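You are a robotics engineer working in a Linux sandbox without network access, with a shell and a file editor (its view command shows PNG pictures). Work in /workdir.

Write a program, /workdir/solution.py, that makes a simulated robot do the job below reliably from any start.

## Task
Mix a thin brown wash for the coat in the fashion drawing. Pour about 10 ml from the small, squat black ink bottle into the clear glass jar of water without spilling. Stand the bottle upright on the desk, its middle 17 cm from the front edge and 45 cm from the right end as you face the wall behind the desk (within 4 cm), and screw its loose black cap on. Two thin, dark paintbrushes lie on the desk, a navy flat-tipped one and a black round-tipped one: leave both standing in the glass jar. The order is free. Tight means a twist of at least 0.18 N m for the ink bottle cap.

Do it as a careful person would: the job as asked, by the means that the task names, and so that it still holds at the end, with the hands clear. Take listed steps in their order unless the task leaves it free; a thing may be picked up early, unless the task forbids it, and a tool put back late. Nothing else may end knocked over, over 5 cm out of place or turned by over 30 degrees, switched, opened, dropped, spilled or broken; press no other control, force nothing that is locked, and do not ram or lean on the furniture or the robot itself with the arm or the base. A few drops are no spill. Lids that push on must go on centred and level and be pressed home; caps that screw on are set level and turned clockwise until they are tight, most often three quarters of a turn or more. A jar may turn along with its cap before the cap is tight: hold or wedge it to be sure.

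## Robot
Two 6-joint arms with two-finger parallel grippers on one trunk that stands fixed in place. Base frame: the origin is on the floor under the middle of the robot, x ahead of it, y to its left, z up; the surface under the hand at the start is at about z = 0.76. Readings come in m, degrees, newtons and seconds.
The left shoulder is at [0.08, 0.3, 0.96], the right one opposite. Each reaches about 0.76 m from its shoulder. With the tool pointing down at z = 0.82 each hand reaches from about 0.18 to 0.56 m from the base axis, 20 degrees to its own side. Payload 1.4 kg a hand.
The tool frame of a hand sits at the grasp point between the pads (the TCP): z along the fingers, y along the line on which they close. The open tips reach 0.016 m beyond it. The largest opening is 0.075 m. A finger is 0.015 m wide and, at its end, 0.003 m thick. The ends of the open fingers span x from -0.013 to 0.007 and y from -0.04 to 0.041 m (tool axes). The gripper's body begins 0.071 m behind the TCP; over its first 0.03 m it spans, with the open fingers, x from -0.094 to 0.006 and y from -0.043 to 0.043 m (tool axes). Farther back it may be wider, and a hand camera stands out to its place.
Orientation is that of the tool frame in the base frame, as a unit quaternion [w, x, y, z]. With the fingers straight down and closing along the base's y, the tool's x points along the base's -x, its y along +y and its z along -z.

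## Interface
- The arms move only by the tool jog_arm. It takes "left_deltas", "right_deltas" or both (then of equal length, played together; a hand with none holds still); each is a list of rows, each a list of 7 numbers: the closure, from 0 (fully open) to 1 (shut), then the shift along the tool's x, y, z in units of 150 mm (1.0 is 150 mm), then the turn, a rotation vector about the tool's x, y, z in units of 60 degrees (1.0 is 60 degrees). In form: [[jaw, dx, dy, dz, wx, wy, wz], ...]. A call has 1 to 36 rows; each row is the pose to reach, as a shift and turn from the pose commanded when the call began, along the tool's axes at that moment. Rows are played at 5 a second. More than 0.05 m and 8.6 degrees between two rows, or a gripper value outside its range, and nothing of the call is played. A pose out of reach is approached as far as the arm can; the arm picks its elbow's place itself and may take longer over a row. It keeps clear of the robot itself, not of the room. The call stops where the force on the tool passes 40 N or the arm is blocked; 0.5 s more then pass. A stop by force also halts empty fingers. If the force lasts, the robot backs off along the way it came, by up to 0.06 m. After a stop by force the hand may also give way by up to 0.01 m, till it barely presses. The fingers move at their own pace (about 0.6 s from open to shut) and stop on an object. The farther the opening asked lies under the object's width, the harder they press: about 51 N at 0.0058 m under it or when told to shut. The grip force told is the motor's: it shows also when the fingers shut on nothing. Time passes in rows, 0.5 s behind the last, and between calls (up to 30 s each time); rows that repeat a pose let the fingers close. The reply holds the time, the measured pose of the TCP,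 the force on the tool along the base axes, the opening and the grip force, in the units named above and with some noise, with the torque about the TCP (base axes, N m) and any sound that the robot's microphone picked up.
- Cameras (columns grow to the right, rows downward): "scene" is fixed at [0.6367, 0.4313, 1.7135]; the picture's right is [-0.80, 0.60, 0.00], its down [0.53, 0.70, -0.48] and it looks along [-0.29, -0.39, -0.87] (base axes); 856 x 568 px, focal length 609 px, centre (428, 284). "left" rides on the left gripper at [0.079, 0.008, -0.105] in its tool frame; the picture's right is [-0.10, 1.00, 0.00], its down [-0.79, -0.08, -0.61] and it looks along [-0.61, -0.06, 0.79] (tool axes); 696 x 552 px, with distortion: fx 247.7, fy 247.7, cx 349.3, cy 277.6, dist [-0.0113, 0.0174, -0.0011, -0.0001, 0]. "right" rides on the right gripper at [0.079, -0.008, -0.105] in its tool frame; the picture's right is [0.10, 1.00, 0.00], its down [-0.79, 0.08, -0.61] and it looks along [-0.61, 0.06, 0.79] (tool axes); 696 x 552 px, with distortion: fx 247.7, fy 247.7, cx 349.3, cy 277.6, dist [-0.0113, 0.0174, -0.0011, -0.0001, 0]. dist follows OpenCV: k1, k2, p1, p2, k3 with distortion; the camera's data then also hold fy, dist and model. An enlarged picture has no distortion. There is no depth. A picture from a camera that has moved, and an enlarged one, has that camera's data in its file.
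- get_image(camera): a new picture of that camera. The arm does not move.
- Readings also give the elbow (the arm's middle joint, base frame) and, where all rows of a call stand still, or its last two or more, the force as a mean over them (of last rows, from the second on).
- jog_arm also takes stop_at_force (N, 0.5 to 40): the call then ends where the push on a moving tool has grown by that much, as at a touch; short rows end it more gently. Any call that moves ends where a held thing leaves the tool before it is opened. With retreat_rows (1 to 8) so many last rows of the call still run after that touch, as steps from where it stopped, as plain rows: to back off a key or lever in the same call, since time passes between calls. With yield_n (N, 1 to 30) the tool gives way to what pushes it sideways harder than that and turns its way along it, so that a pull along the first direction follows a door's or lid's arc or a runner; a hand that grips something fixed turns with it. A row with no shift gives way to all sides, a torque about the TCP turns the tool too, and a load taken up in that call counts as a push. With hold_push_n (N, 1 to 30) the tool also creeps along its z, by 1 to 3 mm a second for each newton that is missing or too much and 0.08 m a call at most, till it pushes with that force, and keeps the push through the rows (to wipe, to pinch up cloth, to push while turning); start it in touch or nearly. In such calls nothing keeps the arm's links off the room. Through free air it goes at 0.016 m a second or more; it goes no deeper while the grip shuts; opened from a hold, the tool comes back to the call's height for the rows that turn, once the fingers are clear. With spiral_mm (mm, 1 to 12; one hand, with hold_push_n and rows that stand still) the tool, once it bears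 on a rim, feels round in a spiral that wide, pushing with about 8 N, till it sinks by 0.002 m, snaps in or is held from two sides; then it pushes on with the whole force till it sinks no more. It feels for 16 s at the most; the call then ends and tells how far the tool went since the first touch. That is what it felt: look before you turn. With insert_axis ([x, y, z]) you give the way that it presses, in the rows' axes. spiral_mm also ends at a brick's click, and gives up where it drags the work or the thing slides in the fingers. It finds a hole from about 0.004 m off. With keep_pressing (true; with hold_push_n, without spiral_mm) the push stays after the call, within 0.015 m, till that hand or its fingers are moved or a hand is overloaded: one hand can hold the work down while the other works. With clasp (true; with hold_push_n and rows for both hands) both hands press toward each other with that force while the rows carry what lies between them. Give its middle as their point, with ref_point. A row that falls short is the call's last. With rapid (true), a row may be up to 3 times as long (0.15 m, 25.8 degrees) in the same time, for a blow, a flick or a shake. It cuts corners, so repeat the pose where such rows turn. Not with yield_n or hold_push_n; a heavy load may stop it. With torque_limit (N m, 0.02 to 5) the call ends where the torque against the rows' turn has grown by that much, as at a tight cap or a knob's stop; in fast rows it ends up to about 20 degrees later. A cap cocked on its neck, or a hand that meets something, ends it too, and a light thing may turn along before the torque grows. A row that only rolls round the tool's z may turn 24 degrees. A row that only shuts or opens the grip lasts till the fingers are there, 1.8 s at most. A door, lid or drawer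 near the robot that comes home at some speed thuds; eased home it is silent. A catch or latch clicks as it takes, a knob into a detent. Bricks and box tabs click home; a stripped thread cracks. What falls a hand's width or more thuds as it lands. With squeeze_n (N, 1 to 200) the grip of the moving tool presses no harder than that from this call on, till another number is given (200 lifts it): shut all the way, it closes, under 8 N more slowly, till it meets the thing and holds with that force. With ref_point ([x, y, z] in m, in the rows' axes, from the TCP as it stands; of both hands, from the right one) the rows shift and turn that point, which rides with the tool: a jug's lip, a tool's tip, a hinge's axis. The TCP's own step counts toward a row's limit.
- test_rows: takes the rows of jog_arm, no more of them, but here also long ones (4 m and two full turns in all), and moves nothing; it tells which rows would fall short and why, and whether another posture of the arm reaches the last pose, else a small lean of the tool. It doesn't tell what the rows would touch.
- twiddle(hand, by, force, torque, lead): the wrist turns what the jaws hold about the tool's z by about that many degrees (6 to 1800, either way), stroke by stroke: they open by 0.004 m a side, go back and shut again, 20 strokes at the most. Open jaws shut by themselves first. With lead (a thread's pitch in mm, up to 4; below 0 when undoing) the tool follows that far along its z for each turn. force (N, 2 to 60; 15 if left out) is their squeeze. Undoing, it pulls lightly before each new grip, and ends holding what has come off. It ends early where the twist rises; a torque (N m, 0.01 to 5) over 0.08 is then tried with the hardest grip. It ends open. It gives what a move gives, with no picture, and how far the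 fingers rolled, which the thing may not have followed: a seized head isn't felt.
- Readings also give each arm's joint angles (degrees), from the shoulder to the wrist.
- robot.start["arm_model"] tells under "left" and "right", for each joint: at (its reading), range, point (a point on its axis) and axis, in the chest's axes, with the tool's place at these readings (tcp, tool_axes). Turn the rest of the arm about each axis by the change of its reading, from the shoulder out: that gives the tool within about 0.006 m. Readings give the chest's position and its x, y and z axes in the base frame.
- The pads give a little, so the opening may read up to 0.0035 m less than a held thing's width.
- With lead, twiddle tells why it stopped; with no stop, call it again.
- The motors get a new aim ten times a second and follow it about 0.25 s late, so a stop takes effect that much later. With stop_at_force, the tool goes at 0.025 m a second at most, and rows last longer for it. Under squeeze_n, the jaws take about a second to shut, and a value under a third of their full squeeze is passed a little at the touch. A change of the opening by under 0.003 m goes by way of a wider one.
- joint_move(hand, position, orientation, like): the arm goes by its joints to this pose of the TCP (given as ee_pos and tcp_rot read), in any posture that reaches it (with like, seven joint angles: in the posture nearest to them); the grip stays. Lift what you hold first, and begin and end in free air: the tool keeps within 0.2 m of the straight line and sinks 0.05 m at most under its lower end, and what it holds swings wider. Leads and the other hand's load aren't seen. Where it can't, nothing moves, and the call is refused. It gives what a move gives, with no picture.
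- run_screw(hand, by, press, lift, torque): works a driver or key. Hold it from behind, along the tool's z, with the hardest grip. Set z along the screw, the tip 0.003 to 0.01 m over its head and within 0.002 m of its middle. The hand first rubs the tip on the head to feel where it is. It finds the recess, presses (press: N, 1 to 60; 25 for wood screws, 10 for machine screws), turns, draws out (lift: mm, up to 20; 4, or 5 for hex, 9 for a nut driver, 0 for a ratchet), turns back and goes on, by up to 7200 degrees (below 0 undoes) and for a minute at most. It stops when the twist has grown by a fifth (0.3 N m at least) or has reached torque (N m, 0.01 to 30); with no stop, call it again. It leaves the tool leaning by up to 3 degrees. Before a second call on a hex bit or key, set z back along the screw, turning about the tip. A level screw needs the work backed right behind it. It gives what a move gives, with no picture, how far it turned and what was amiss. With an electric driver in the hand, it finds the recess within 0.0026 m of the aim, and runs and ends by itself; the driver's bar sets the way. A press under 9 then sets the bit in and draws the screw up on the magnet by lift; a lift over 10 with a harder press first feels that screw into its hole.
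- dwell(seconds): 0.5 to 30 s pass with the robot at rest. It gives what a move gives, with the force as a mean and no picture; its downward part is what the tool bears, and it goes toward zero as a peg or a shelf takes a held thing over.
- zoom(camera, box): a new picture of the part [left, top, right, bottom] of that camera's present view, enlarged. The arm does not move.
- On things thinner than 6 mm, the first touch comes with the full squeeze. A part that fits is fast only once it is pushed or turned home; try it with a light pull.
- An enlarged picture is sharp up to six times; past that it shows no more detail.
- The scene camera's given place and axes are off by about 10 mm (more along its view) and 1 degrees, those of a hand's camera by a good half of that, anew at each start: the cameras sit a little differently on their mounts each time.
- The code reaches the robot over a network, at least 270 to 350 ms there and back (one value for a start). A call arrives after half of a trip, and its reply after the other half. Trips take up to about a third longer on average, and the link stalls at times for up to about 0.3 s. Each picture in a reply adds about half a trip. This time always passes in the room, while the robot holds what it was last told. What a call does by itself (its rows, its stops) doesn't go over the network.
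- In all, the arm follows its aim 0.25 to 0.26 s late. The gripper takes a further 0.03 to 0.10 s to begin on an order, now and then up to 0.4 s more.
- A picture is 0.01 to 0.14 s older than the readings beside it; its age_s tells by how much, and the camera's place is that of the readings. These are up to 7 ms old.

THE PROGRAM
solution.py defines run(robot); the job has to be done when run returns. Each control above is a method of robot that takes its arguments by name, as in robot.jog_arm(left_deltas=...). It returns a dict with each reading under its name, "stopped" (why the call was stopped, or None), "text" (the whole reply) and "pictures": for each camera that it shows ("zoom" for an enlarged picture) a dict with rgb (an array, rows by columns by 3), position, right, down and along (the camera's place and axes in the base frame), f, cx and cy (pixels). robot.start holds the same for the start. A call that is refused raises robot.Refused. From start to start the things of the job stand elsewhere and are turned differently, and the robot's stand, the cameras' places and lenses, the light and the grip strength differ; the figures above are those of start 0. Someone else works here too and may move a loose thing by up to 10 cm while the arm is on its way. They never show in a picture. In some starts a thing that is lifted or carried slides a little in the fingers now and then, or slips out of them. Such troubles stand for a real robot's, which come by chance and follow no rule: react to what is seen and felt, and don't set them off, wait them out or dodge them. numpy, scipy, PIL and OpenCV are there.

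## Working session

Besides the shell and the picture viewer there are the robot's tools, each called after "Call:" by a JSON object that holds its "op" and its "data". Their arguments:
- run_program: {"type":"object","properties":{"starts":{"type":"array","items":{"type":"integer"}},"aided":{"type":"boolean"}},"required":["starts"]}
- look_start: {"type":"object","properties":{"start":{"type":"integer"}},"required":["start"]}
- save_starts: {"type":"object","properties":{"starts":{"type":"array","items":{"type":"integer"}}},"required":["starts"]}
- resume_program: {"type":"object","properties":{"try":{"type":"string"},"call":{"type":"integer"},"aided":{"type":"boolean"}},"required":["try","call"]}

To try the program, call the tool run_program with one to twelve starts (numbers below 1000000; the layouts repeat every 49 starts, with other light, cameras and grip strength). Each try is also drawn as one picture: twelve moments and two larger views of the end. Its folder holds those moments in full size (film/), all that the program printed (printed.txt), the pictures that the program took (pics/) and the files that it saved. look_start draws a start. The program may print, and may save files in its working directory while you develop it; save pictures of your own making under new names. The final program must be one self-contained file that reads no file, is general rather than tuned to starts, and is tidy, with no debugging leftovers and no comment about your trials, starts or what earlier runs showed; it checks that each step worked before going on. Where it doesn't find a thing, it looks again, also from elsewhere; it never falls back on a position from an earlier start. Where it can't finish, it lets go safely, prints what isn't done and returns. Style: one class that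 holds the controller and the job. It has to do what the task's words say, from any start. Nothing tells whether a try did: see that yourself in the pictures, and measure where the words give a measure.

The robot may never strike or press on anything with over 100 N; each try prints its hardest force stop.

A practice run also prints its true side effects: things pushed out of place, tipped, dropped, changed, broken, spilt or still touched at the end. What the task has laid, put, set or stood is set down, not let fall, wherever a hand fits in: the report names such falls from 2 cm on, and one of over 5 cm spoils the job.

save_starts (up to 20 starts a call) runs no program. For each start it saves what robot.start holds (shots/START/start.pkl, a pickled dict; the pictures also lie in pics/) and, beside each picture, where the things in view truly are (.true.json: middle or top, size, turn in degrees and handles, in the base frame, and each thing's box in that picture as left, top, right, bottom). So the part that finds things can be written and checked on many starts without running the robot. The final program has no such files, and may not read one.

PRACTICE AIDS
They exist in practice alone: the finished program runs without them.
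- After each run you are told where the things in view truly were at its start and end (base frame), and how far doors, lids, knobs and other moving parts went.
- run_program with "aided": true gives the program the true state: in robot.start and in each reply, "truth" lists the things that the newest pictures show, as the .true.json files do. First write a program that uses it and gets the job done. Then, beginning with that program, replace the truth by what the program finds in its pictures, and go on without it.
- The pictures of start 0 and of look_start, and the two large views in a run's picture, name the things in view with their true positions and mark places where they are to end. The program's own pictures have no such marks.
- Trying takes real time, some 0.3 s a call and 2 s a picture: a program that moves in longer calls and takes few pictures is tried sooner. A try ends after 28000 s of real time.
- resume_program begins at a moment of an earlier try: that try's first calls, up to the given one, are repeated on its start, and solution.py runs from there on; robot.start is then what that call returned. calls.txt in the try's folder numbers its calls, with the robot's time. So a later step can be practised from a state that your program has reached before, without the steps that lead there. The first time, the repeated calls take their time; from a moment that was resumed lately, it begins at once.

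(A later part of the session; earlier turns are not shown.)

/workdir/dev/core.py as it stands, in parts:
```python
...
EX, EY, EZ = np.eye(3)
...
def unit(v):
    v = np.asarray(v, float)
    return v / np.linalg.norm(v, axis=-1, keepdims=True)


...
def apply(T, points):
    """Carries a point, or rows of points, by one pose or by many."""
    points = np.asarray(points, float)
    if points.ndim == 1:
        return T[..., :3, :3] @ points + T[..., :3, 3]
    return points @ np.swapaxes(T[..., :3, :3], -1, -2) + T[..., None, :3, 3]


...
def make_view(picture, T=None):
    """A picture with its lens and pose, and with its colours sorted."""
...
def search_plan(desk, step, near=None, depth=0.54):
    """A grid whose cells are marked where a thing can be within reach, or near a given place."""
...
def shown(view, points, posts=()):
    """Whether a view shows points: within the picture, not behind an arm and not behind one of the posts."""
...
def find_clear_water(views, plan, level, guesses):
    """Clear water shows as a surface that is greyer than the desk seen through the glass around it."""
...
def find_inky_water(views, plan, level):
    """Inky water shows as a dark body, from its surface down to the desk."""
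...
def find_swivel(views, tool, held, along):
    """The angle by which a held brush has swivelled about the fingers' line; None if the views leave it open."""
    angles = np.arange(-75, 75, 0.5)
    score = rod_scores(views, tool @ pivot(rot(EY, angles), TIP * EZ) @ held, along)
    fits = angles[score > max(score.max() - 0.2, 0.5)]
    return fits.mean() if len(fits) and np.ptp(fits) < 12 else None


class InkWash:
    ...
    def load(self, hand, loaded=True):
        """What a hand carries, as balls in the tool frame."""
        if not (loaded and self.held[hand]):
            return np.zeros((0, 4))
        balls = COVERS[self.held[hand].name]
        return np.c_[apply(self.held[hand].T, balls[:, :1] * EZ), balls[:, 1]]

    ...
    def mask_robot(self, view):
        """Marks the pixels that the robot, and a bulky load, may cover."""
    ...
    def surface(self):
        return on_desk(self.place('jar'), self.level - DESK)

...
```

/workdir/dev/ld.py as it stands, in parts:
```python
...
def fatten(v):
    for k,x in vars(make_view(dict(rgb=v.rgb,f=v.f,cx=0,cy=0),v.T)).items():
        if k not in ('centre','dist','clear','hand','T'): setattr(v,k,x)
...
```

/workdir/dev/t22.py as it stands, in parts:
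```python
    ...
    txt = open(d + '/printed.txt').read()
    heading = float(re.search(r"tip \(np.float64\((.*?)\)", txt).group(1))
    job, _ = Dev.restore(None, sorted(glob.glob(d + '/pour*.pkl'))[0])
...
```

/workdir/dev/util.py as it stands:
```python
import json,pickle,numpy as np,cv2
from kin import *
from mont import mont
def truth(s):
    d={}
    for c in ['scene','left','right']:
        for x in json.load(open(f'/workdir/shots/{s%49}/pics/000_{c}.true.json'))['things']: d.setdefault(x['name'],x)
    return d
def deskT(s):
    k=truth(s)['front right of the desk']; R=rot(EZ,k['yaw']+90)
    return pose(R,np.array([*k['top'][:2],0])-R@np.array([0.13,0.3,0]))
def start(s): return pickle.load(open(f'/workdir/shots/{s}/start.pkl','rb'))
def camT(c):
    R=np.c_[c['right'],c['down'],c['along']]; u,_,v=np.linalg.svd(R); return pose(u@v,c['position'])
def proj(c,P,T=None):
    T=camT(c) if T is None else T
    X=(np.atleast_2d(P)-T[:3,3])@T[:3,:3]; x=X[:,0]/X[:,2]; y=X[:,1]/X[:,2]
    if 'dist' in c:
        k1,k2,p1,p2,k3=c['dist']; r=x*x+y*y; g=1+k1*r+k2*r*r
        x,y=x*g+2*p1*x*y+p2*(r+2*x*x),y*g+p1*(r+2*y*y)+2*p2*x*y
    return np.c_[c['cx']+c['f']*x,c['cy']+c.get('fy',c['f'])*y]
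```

```bash
cd /workdir/dev; cat t52.py; grep -n -A12 "def search_plan" ../src/*.py; ls ../runs/*/stock*.pkl; cat ../src/60_survey.py | sed -n 1,120p
```

```text
from mock import *
import json, glob
job, ex = load('/workdir/runs/031_start123/stand_brush307.pkl')
job.robot = Fake(start(25)); 
for h in SIDE: job.robot.q[h] = np.array((SIDE[h] * 58, -5, 112, 38, 0, 0.))
job.now = job.robot.reply()
def rebuild(lo, hi):
    views = []
    for f in sorted(glob.glob('/workdir/runs/031_start123/pics/*.png')):
        n, kind = os.path.basename(f)[:-4].split('_')
        if not lo <= int(n) <= hi: continue
        d = json.load(open(f[:-3] + 'json')); d['rgb'] = cv2.imread(f)[..., ::-1].copy()
        if kind == 'zoom':
            v = make_view(d, job.scene); job.mask_robot(v)
        else:
            v = make_view(d); T = v.T @ inv(camera_mount(kind)); q = inverse(kind, T)
            v.T = job.true_chain(kind, q)[-1] @ job.mount(kind); v.hand = kind
            job.mask_robot(v)
            if not locate(v, job.plan, job.reference, True): print('no fix', n)
        views.append(v)
    return views
sets = [rebuild(349, 387), rebuild(408, 447), rebuild(458, 498), rebuild(502, 544)]
with open('/tmp/near.pkl', 'wb') as f: Slim(f).dump(sets)
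../src/30_vision.py:90:def search_plan(desk, step, near=None, depth=0.54):
../src/30_vision.py-91-    """A grid whose cells are marked where a thing can be within reach, or near a given place."""
../src/30_vision.py-92-    low, high = ((0.0, -0.85), (0.9, 0.85)) if near is None else (near[:2] - 0.24, near[:2] + 0.24)
../src/30_vision.py-93-    plan = make_plan(low, high, step)
../src/30_vision.py-94-    x, y = (plan.points @ axis - desk[:3, 3] @ axis for axis in desk[:3, :2].T)
../src/30_vision.py-95-    plan.allowed = (x > 0.005) & (x < depth) & (y > 0.02)
../src/30_vision.py-96-    x, y, _ = shoulder('left')
../src/30_vision.py-97-    plan.allowed &= np.hypot(plan.points[..., 0] - x, np.abs(plan.points[..., 1]) - y) < 0.82
../src/30_vision.py-98-    if near is not None:
../src/30_vision.py-99-        plan.allowed &= np.linalg.norm((plan.points - near)[..., :2], axis=-1) < 0.17
../src/30_vision.py-100-    return plan
../src/30_vision.py-101-
../src/30_vision.py-102-
../runs/033_start123/stock365.pkl
../runs/034_start188/stock336.pkl
../runs/034_start193/stock123.pkl
../runs/034_start193/stock175.pkl

    # ------------------------------------------------------------ looking

    def mask_robot(self, view):
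        """Marks the pixels that the robot, and a bulky load, may cover."""
        parts = [] if view.hand else [(TRUNK_BALLS[:, :3], TRUNK_BALLS[:, 3])]
        for hand in set(SIDE) - {view.hand}:
            q, bulky = self.joints(hand), self.held[hand] and self.held[hand].name not in BRUSHES
            upper_arm = apply(self.true_chain(hand, q)[1], np.linspace(-0.03, 0.24, 10)[:, None] * EZ)
            parts += [self.balls(hand, q, loaded=bulky), (upper_arm, np.full(10, 0.035))]
        covered = np.zeros(view.clear.shape, np.uint8)
        centres, radii = (np.concatenate(column) for column in zip(*parts))
        for uv, radius, depth in zip(project(view, centres), radii, (centres - view.T[:3, 3]) @ view.T[:3, 2]):
            if depth > 0.02 and uv[0] > -9000:
                cv2.circle(covered, (int(uv[0]), int(uv[1])), int(view.f * (radius + 0.012) / depth * 1.15), 1, -1)
        view.clear &= covered == 0
        if view.hand:
            self.mask_own_hand(view, view.hand)

    def mask_own_hand(self, view, hand):
        """Marks the pixels that the camera's own gripper covers."""
        local = SimpleNamespace(**{**vars(view), 'T': self.mount(hand)})
        fingers = finger_points(self.opening(hand))
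        body = np.stack(grid((-0.1, -0.04, 0.008), (-0.07, 0, 0.07), (-0.06, -0.09, -0.105)), -1)
        covered = np.zeros(view.clear.shape, np.uint8)
        for part in (fingers[fingers[:, 1] < 0], fingers[fingers[:, 1] > 0], body):
            uv = project(local, part) if len(part) else np.zeros((0, 2))
            if np.any(uv[:, 0] > -9000):
                cv2.fillConvexPoly(covered, cv2.convexHull(uv[uv[:, 0] > -9000].astype(np.int32)), 1)
        size = 2 * int(view.f / 90) + 1
        view.clear &= cv2.dilate(covered, np.ones((size, size), np.uint8)) == 0

    def zoom(self, camera, points, least):
        """An enlarged picture around points, at least so many pixels of the whole view wide."""
        T = self.camera(camera) if camera in SIDE else self.scene
        whole = make_view(self.lenses[camera], T)
        uv = project(whole, np.atleast_2d(points))
        uv = uv[uv[:, 0] > -9000]
        size = np.array(whole.rgb.shape[1::-1])
        if not len(uv):
            return None
        low, high = np.clip(uv.min(0), 0, size), np.clip(uv.max(0), 0, size)
        if np.any(uv.max(0) < 8) or np.any(uv.min(0) > size - 8):
            return None
        half = size / 2 * min(max(((high - low) / size).max(), least / size[0]), 1)
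        middle = np.clip((low + high) / 2, half, size - half)
        box = [int(v) for v in np.r_[middle - half, middle + half]]
        view = make_view(self.call('zoom', camera=camera, box=box)['pictures']['zoom'], T)
        view.hand = camera if camera in SIDE else None
        self.mask_robot(view)
        return view

    def look(self, hand, rough=False):
        """A picture of a hand's camera. Where it shows enough of the desk, it adds to the arm's calibration."""
        picture = self.call('get_image', camera=hand)['pictures'][hand]
        view = make_view(picture, self.camera(hand))
        view.hand = hand
        self.mask_robot(view)
        view.fix = locate(view, self.plan, self.reference, rough)
        if view.fix:
            view.fix.hand, view.fix.q, view.fix.slack = hand, self.joints(hand), self.slack[hand]
            self.fixes.append(view.fix)
            if not rough:
                self.fit_arms()
        return view

    def scene_tiles(self):
        """The desk within reach, as enlarged pictures of the scene camera."""
        tiles = []
        for x, y in zip(*grid((0.3, 0.66), (-0.42, 0.0, 0.42))):
            corners = on_desk(np.stack(grid((x - 0.19, x + 0.19), (y - 0.22, y + 0.22)), -1))
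            tiles.append(self.zoom('scene', corners, 140))
        return [tile for tile in tiles if tile is not None]

    def draw_reference(self, tiles):
        total, count = 0, 0
        for tile in tiles:
            tile.T = self.scene
            pattern, mask = grain(tile, self.plan)
            total, count = total + pattern, count + mask
        self.reference = (total / np.maximum(count, 1)).astype(np.float32)

    # ------------------------------------------------------------ calibration

    def arm_misfit(self, hand, errors, carry=lambda T: T):
        """How far an arm with these errors is from explaining its camera's fixes, in standard deviations."""
        misfit = [(errors - ERROR_MEAN) / ERROR_SPREAD]
        mount, fixes = self.mount(hand, errors), [fix for fix in self.fixes if fix.hand == hand]
        if fixes:
            q, slack = np.array([fix.q for fix in fixes]), np.array([fix.slack for fix in fixes])
            model = self.true_chain(hand, q, errors, slack)[-1] @ mount
            seen = carry(np.array([fix.T for fix in fixes]))
            off = np.c_[turn_of(seen[:, :3, :3] @ inv(model)[:, :3, :3]), (seen - model)[:, :3, 3] * 1000]
            misfit.append((off / np.hypot([fix.spread for fix in fixes], (0.08,) * 3 + (0.35,) * 3)).ravel())
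        if hand in self.tips:
            tips = apply(inv(mount), FINGER_TIPS)
            misfit.append((tips / tips[:, 2:] - self.tips[hand])[:, :2].ravel() / 0.003)
        return np.concatenate(misfit)

    def fit_arms(self):
        for hand in SIDE:
            self.errors[hand] = least_squares(lambda errors: self.arm_misfit(hand, errors), self.errors[hand],
                                              loss='soft_l1', f_scale=2, x_scale=ERROR_SPREAD, max_nfev=8).x

    def calibrate(self):
        """Finds the scene camera's true pose and the errors of both arms from the fixes."""
        seen = [(fix.points - self.scene[:3, 3]) @ self.scene[:3, :3] for fix in self.fixes]

        def refit(tilt):
            scene = nudged(self.scene, np.r_[tilt, 0, 0, 0, 0])
            return scene, [fit_camera(fix.T, fix.directions, hit(scene, s)) for fix, s in zip(self.fixes, seen)]

        tilt = least_squares(lambda t: np.concatenate([fit[1] for fit in refit(t - 1)[1]] + [(t - 1) * 0.3]),
                             np.ones(2), loss='soft_l1', f_scale=0.4, diff_step=0.02, max_nfev=8).x - 1
        self.scene, fits = refit(tilt)
        for fix, fit in zip(self.fixes, fits):
            fix.T = fit[0]
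        centre = on_desk(self.scene[:3, 3])

        def carried(x, T):
```

```bash
cd /workdir/dev; export OMP_NUM_THREADS=1; sed -n 120,230p ../src/60_survey.py; cat > t54.py <<'E'
from ld import *
import core, json, glob, re
real = core.fit_shape
got = []
def spy(views, T, *a, **k):
    r = real(views, T, *a, **k); got.append((r[0][:3,3], r[1])); return r
core.fit_shape = spy
for run in sorted(glob.glob('/workdir/runs/03[14]_*')):
    dumps = sorted(glob.glob(run + '/stand_brush*.pkl')) + glob.glob(run + '/start_cap*.pkl') + glob.glob(run + '/stand_bottle*.pkl')
    for dump in dumps:
        job, ex = load(dump)
        if 'jar' not in job.where: continue
        n = int(re.search(r'(\d+)\.pkl', dump).group(1))
        # next scene zoom after this call
        best = None
        calls = [l.split() for l in open(run + '/calls.txt')]
        k = sum(c[-1] == 'zoom' for c in calls if c[0].isdigit() and int(c[0]) <= n)
        zooms = sorted(glob.glob(run + '/pics/*_zoom.json'), key=lambda f: int(os.path.basename(f).split('_')[0]))
        if k >= len(zooms): continue
        d = json.load(open(zooms[k]))
        if d['position'][2] < 1.4: continue
        d['rgb'] = cv2.imread(zooms[k][:-4] + 'png')[..., ::-1].copy()
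        v = make_view(d, job.scene); v.hand = None; job.mask_robot(v)
        b = job.surface(); pl = search_plan(job.desk, 0.002, b)
        if shown(v, b[None]).mean() < 1: continue
        got.clear(); core.find_inky_water([v], pl, job.level); a = [(np.round((p - b)[:2] * 1000, 1).tolist(), round(s, 2)) for p, s in got]
        got.clear(); core.find_clear_water([v], pl, job.level, [b]); c = [(np.round((p - b)[:2] * 1000, 1).tolist(), round(s, 2)) for p, s in got]
        print(run[-12:], os.path.basename(dump)[:-4], 'inky', a, 'clear', sorted(c, key=lambda x: -x[1])[:2])
E
python t54.py 2>&1 | sed 's/np.float64//g'
```

```text
        def carried(x, T):
            R = rot(EZ, x[2])
            return pose(R @ T[..., :3, :3],
                        centre + (1 + x[3] / 1000) * (T[..., :3, 3] - centre) @ R.T + np.r_[x[:2], 0] / 1000)

        def misfit(x):
            return np.concatenate([x[:4] / (12, 12, 1.2, 20)] + [self.arm_misfit(hand, errors, lambda T: carried(x, T))
                                                                 for hand, errors in zip(SIDE, np.split(x[4:], 2))])

        x = least_squares(misfit, np.r_[np.zeros(4), ERROR_MEAN, ERROR_MEAN], max_nfev=15).x
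        x = least_squares(misfit, x, loss='soft_l1', f_scale=2, max_nfev=15).x
        self.errors = dict(zip(SIDE, np.split(x[4:], 2)))
        self.scene = carried(x, self.scene)
        for fix in self.fixes:
            fix.T = carried(x, fix.T)

    def park(self, hand):
        """Draws an arm back to its own side, out of the cameras' way."""
        postures = np.array([(SIDE[hand] * 58, *bends, 0, 0.0) for bends in ((-5, 112, 38), (-20, 135, 25))])
        parked = postures[np.argmax(np.minimum(self.room(hand, postures, OPEN, ('other',), False), 0))]
        if np.abs(self.joints(hand) - parked).max() > 3:
            self.jaw[hand] = self.jaw[hand] if self.held[hand] else OPEN
            self.travel(hand, parked)

    def park_both(self, first):
        """Draws both arms back; the second goes first if it is in the way."""
        try:
            self.park(first)
        except RuntimeError:
            self.park(OTHER[first])
            self.park(first)
        self.park(OTHER[first])

    def survey_postures(self, hand, count):
        """Varied postures from which a hand's camera sees much of the desk's grain."""
        n = 2500
        place = np.c_[self.random.uniform((0.22, -0.6), (0.68, 0.6), (n, 2)), self.random.uniform(0.92, 1.0, n)]
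        heading = heading_of(place - shoulder(hand)) + self.random.uniform(-90, 90, n)
        R = leaning(heading, self.random.uniform(0, 60, n)) @ rot(EZ, self.random.uniform(-180, 180, n))
        q = self.solve(hand, pose(R, place))
        q = q[(joint_room(q) > 6) & (q[:, 2] > 48) & (q[:, 2] < 140) & (q[:, 1] > -30)]
        q = q[self.room(hand, q) > 0.03]
        known = ndimage.uniform_filter((self.reference != 0).astype(np.float32), 31)
        through = np.c_[np.stack(grid(np.linspace(-1.1, 1.1, 9), np.linspace(-1.0, -0.15, 5)), -1), np.ones(45)]
        share = []
        for T in self.true_chain(hand, q)[-1] @ self.mount(hand):
            points = hit(T, through)
            near = ((through @ T[:3, :3].T)[:, 2] < 0) & (np.linalg.norm(points - T[:3, 3], axis=1) < 0.5)
            share.append(np.mean(near * sample(known, cells(self.plan, points))))
        share = np.array(share)
        if not len(q):
            return []
        q = q[share >= min(0.45, np.sort(share)[::-1][:40][-1])]
        scale = np.array([18, 18, 25, 25, 18, 55])
        chosen = [np.argmin(np.linalg.norm((q - np.median(q, 0)) / scale, axis=1))]
        while len(chosen) < min(count, len(q)):
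            chosen.append(np.argmax(cdist(q / scale, q[chosen] / scale).min(1)))
        left, order = list(q[chosen]), [self.joints(hand)]
        while left:
            order.append(left.pop(int(np.argmin([np.abs(p - order[-1]).max() for p in left]))))
        return order[1:]

    def tour(self, hand, count, rough=False):
        """Pictures of a hand's camera from all over the desk."""
        views = []
        for q in self.survey_postures(hand, count):
            path = self.route(hand, q)
            if path is not None and not self.follow(hand, path):
                self.call('dwell', seconds=0.5)
                views.append(self.look(hand, rough=rough))
        return views

    def survey(self):
        """Finds the desk, calibrates the cameras and the arms, and gives the pictures taken."""
        first, self.fixes = make_view(self.lenses['scene']), []
        self.desk = find_desk([first])[0]
        for hand in SIDE:
            self.anchor(hand)
            self.slide(hand, shifted(self.tcp(hand), 0.035 * EZ), speed=0.6)
            self.park(hand)
        whole = make_view(self.call('get_image', camera='scene')['pictures']['scene'], self.scene)
        self.desk = find_desk([first, whole])[0]
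        tiles = self.scene_tiles()
        self.draw_reference(tiles)
        views = []
        for hand in SIDE:
            for count in (7, 6):
                views += [view for view in self.tour(hand, count, rough=True) if view.fix]
                if sum(view.hand == hand for view in views) >= 5:
                    break
            else:
                raise RuntimeError(f'the {hand} camera does not recognise the desk')
            self.tips[hand] = finger_tips([view for view in views if view.hand == hand], hand)
            self.park(hand)
        self.calibrate()
        self.draw_reference(tiles)
        whole.T = self.scene
        for view in views:
            view.T = view.fix.T
        views = tiles + views
        self.desk, complete = find_desk([whole] + views)
        for hand in ('right', 'left'):
            if not complete:
                self.desk, complete = find_desk([whole] + views + self.tour(hand, 8))
                self.park(hand)
        return views
031_start102 stand_brush287 inky [([0.7, 0.8], (0.55))] clear [([-0.4, -0.1], (0.5)), ([29.0, 33.2], (0.42))]
031_start102 stand_brush323 inky [([-2.4, -1.3], (0.41))] clear [([-2.6, -2.0], (0.68)), ([30.5, 35.4], (0.52))]
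031_start102 start_cap102 inky [([0.7, 0.8], (0.56))] clear [([-0.4, -0.1], (0.5)), ([29.2, 33.4], (0.47))]
031_start102 stand_bottle287 inky [([0.7, 0.8], (0.55))] clear [([-0.4, -0.1], (0.5)), ([29.0, 33.2], (0.42))]
031_start103 stand_brush321 inky [([-2.8, 2.1], (0.56))] clear [([21.8, -19.9], (0.61)), ([-4.0, -0.6], (0.45))]
031_start103 start_cap130 inky [([-0.6, 0.7], (0.52))] clear [([21.8, -19.4], (0.55)), ([-2.0, -2.0], (0.44))]
031_start103 stand_bottle248 inky [([-0.6, 0.7], (0.49))] clear [([22.1, -19.6], (0.5)), ([-1.7, -2.4], (0.4))]
031_start113 stand_brush225 inky [([0.8, 0.7], (0.45))] clear [([22.7, 24.1], (0.52)), ([2.0, 0.4], (0.34))]
031_start113 stand_brush263 inky [([-1.2, -1.5], (0.36))] clear [([23.3, 26.2], (0.56)), ([1.8, 4.4], (0.35))]
031_start113 start_cap099 inky [([0.8, 0.7], (0.45))] clear [([22.7, 24.3], (0.47)), ([3.1, 2.7], (0.24))]
031_start113 stand_bottle225 inky [([0.8, 0.7], (0.45))] clear [([22.7, 24.1], (0.52)), ([2.0, 0.4], (0.34))]
031_start126 stand_brush307 inky [([-1.0, 0.7], (0.55)), ([-155.9, 60.1], (0.34))] clear [([-6.7, 0.7], (0.56))]
031_start126 start_cap125 inky [([-1.4, -0.0], (0.75))] clear [([3.3, -0.4], (0.53))]
031_start126 stand_bottle240 inky [([-1.4, -0.0], (0.76))] clear [([-2.9, 0.0], (0.53))]
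031_start130 stand_brush267 inky [([-0.9, 0.2], (0.84))] clear [([-34.8, 8.9], (0.5)), ([37.3, -10.8], (0.44))]
031_start130 stand_brush401 inky [([0.0, 0.1], (0.88))] clear [([0.1, 3.1], (0.35)), ([38.0, -10.1], (0.32))]
031_start130 start_cap091 inky [([-0.9, 0.2], (0.85))] clear [([-1.6, 3.3], (0.37)), ([36.5, -9.4], (0.37))]
031_start130 stand_bottle240 inky [([-0.9, 0.2], (0.87))] clear [([36.3, -10.4], (0.34)), ([-1.6, 3.6], (0.32))]
031_start141 stand_brush243 inky [([0.5, -0.2], (0.57))] clear [([-2.0, 1.8], (0.66)), ([-77.7, 112.1], (0.16))]
031_start141 stand_brush270 inky [([-4.2, 3.4], (0.56))] clear [([-4.2, 4.3], (0.63)), ([-86.9, 108.3], (0.19))]
031_start141 start_cap101 inky [([0.5, -0.2], (0.56))] clear [([-2.0, 1.9], (0.63)), ([-78.1, 111.2], (0.15))]
031_start141 stand_bottle243 inky [([0.5, -0.2], (0.57))] clear [([-2.0, 1.8], (0.66)), ([-77.7, 112.1], (0.16))]
034_start159 stand_brush236 inky [([0.7, 0.5], (0.42))] clear [([28.2, 6.0], (0.56)), ([4.1, 3.9], (0.42))]
034_start159 stand_brush281 inky [([-1.7, 0.0], (0.41))] clear [([28.7, 6.1], (0.56)), ([0.6, 3.6], (0.47))]
034_start159 start_cap099 inky [([0.7, 0.5], (0.45))] clear [([28.3, 6.0], (0.55)), ([3.4, 3.5], (0.37))]
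034_start159 stand_bottle215 inky [([0.7, 0.5], (0.45))] clear [([28.3, 6.0], (0.55)), ([4.3, 3.6], (0.42))]
034_start165 stand_brush247 inky [([-0.2, 1.1], (0.54))] clear [([0.0, 5.2], (0.56)), ([-10.8, 46.6], (0.55))]
034_start165 stand_brush302 inky [([1.5, -1.7], (0.55))] clear [([-11.3, 46.6], (0.66)), ([1.4, -2.9], (0.18))]
034_start165 start_cap097 inky [([0.3, 1.2], (0.66))] clear [([-11.3, 46.5], (0.63)), ([0.1, 5.2], (0.6))]
034_start165 stand_bottle219 inky [([0.3, 1.2], (0.64))] clear [([-10.8, 46.5], (0.6)), ([-0.0, 4.9], (0.55))]
034_start166 stand_brush249 inky [([-0.1, 0.1], (0.36))] clear [([26.4, 5.4], (0.63)), ([0.7, 2.9], (0.4))]
034_start166 stand_brush288 inky [([-2.1, 0.2], (0.4))] clear [([26.6, 5.4], (0.66)), ([-2.1, 0.4], (0.56))]
034_start166 start_cap100 inky [([27.3, 14.7], (0.39))] clear [([53.9, 19.6], (0.6)), ([2.9, 10.6], (0.56))]
034_start166 stand_bottle225 inky [([-0.1, 0.1], (0.43))] clear [([26.5, 5.1], (0.61)), ([0.6, 3.3], (0.32))]
034_start178 stand_brush237 inky [([1.1, 1.4], (0.41))] clear [([0.3, 0.5], (0.68)), ([29.6, -18.9], (0.52))]
034_start178 stand_brush282 inky [([-1.2, 2.5], (0.47))] clear [([29.7, -19.0], (0.63)), ([-1.7, 2.1], (0.61))]
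034_start178 start_cap107 inky [([1.1, 1.4], (0.39))] clear [([0.3, 0.5], (0.71)), ([29.7, -19.0], (0.56))]
034_start178 stand_bottle216 inky [([1.1, 1.4], (0.41))] clear [([0.3, 0.5], (0.69)), ([29.6, -19.1], (0.56))]
034_start188 stand_brush386 inky [([-2.1, 1.9], (0.43))] clear [([-3.6, 0.3], (0.45))]
034_start188 start_cap140 inky [([-0.3, -0.0], (0.53))] clear [([-0.3, 0.5], (0.48))]
034_start188 stand_bottle245 inky [([-0.3, -0.0], (0.51))] clear [([-3.1, -2.9], (0.4))]
034_start192 stand_brush316 inky [] clear [([0.8, -2.5], (0.61))]
034_start192 stand_brush357 inky [([0.2, -0.5], (0.51))] clear [([33.4, -13.3], (0.68)), ([2.8, -3.9], (0.39))]
034_start192 start_cap101 inky [([-0.2, 0.3], (0.69))] clear [([34.0, -13.1], (0.5)), ([-0.4, -3.0], (0.44))]
034_start192 stand_bottle292 inky [([-0.2, 0.3], (0.69))] clear [([34.1, -12.9], (0.48)), ([0.4, -2.6], (0.44))]
034_start193 stand_brush448 inky [([-1.7, 4.4], (0.52))] clear [([-2.4, 4.9], (0.69))]
034_start193 start_cap257 inky [([-0.1, 1.2], (0.56))] clear [([-0.7, 2.1], (0.71))]
034_start193 stand_bottle383 inky [([-0.0, 1.2], (0.53))] clear [([-0.7, 2.1], (0.73))]
```

```bash
cd /workdir/dev; export OMP_NUM_THREADS=1; cat > t55.py <<'E'
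from ld import *
import glob
for f in sorted(glob.glob('/workdir/runs/03[234]_*/swivel*.pkl')):
    views, tool, held, along = pickle.load(open(f, 'rb'))
    for v in views: fatten(v)
    out = []
    for v in views:
        c = apply(tool @ held, along.mean() * EZ)
        sight = unit(c - v.T[:3, 3]); 
        # sensitivity: image motion across the rod per unit swivel
        axis = (tool @ held)[:3, 2]; move = np.cross(tool[:3, 1], axis)
        across = unit(np.cross(sight, axis))
        out.append((v.hand, 'facing %.2f' % abs(sight @ tool[:3, 1]), 'sens %.2f' % abs(move @ across), 'len %.2f' % np.linalg.norm(np.cross(sight, axis)), find_swivel([v], tool, held, along)))
    print(f.split('/')[-2][4:], f[-7:-4], out, find_swivel(views, tool, held, along))
E
python t55.py | sed 's/np.float64//g'
```

```text
start123 303 [('left', 'facing 0.16', 'sens 0.16', 'len 1.00', None)] None
start123 304 [('left', 'facing 0.16', 'sens 0.16', 'len 1.00', None), ('left', 'facing 0.10', 'sens 0.10', 'len 1.00', None)] None
start123 307 [('right', 'facing 0.80', 'sens 0.94', 'len 0.85', (1.25))] 1.25
start159 264 [(None, 'facing 0.54', 'sens 0.93', 'len 0.58', (0.0))] 0.0
start159 298 [(None, 'facing 0.10', 'sens 0.22', 'len 0.44', (-9.25))] -9.25
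start159 300 [(None, 'facing 0.15', 'sens 0.28', 'len 0.53', (3.75))] 3.75
start159 302 [(None, 'facing 0.15', 'sens 0.29', 'len 0.53', (1.75))] 1.75
start165 280 [('right', 'facing 0.91', 'sens 0.99', 'len 0.92', (-2.0))] -2.0
start165 326 [(None, 'facing 0.65', 'sens 0.94', 'len 0.69', (0.5))] 0.5
start166 269 [(None, 'facing 0.50', 'sens 0.83', 'len 0.61', None)] None
start166 274 [(None, 'facing 0.50', 'sens 0.83', 'len 0.61', None), ('right', 'facing 0.87', 'sens 0.97', 'len 0.90', (-0.75))] -0.5
start166 303 [(None, 'facing 0.53', 'sens 0.85', 'len 0.62', None)] None
start166 308 [(None, 'facing 0.53', 'sens 0.85', 'len 0.62', None), ('right', 'facing 0.80', 'sens 0.93', 'len 0.86', (-0.5))] -0.75
start178 263 [(None, 'facing 0.51', 'sens 0.91', 'len 0.57', None)] None
start178 268 [(None, 'facing 0.51', 'sens 0.91', 'len 0.57', None), ('right', 'facing 0.87', 'sens 0.97', 'len 0.90', (-1.75))] -1.25
start178 303 [(None, 'facing 0.12', 'sens 0.31', 'len 0.38', (2.5))] 2.5
start188 367 [(None, 'facing 0.02', 'sens 0.04', 'len 0.51', (-5.5))] -5.5
start188 369 [(None, 'facing 0.22', 'sens 0.39', 'len 0.55', (4.25))] 4.25
start188 371 [(None, 'facing 0.19', 'sens 0.36', 'len 0.53', (1.25))] 1.25
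start188 412 [(None, 'facing 0.25', 'sens 0.49', 'len 0.51', (3.5))] 3.5
start188 414 [(None, 'facing 0.06', 'sens 0.11', 'len 0.56', None)] None
start188 419 [(None, 'facing 0.06', 'sens 0.11', 'len 0.56', None), ('right', 'facing 0.87', 'sens 0.89', 'len 0.98', (-2.75))] -2.75
start192 338 [(None, 'facing 0.52', 'sens 0.89', 'len 0.58', None)] None
start192 343 [(None, 'facing 0.52', 'sens 0.89', 'len 0.58', None), ('right', 'facing 0.86', 'sens 1.00', 'len 0.86', (-1.25))] -1.5
start192 404 [(None, 'facing 0.44', 'sens 0.85', 'len 0.52', (0.5))] 0.5
start193 433 [(None, 'facing 0.26', 'sens 0.39', 'len 0.66', (-0.75))] -0.75
start193 467 [(None, 'facing 0.83', 'sens 1.00', 'len 0.83', (-0.25))] -0.25
```

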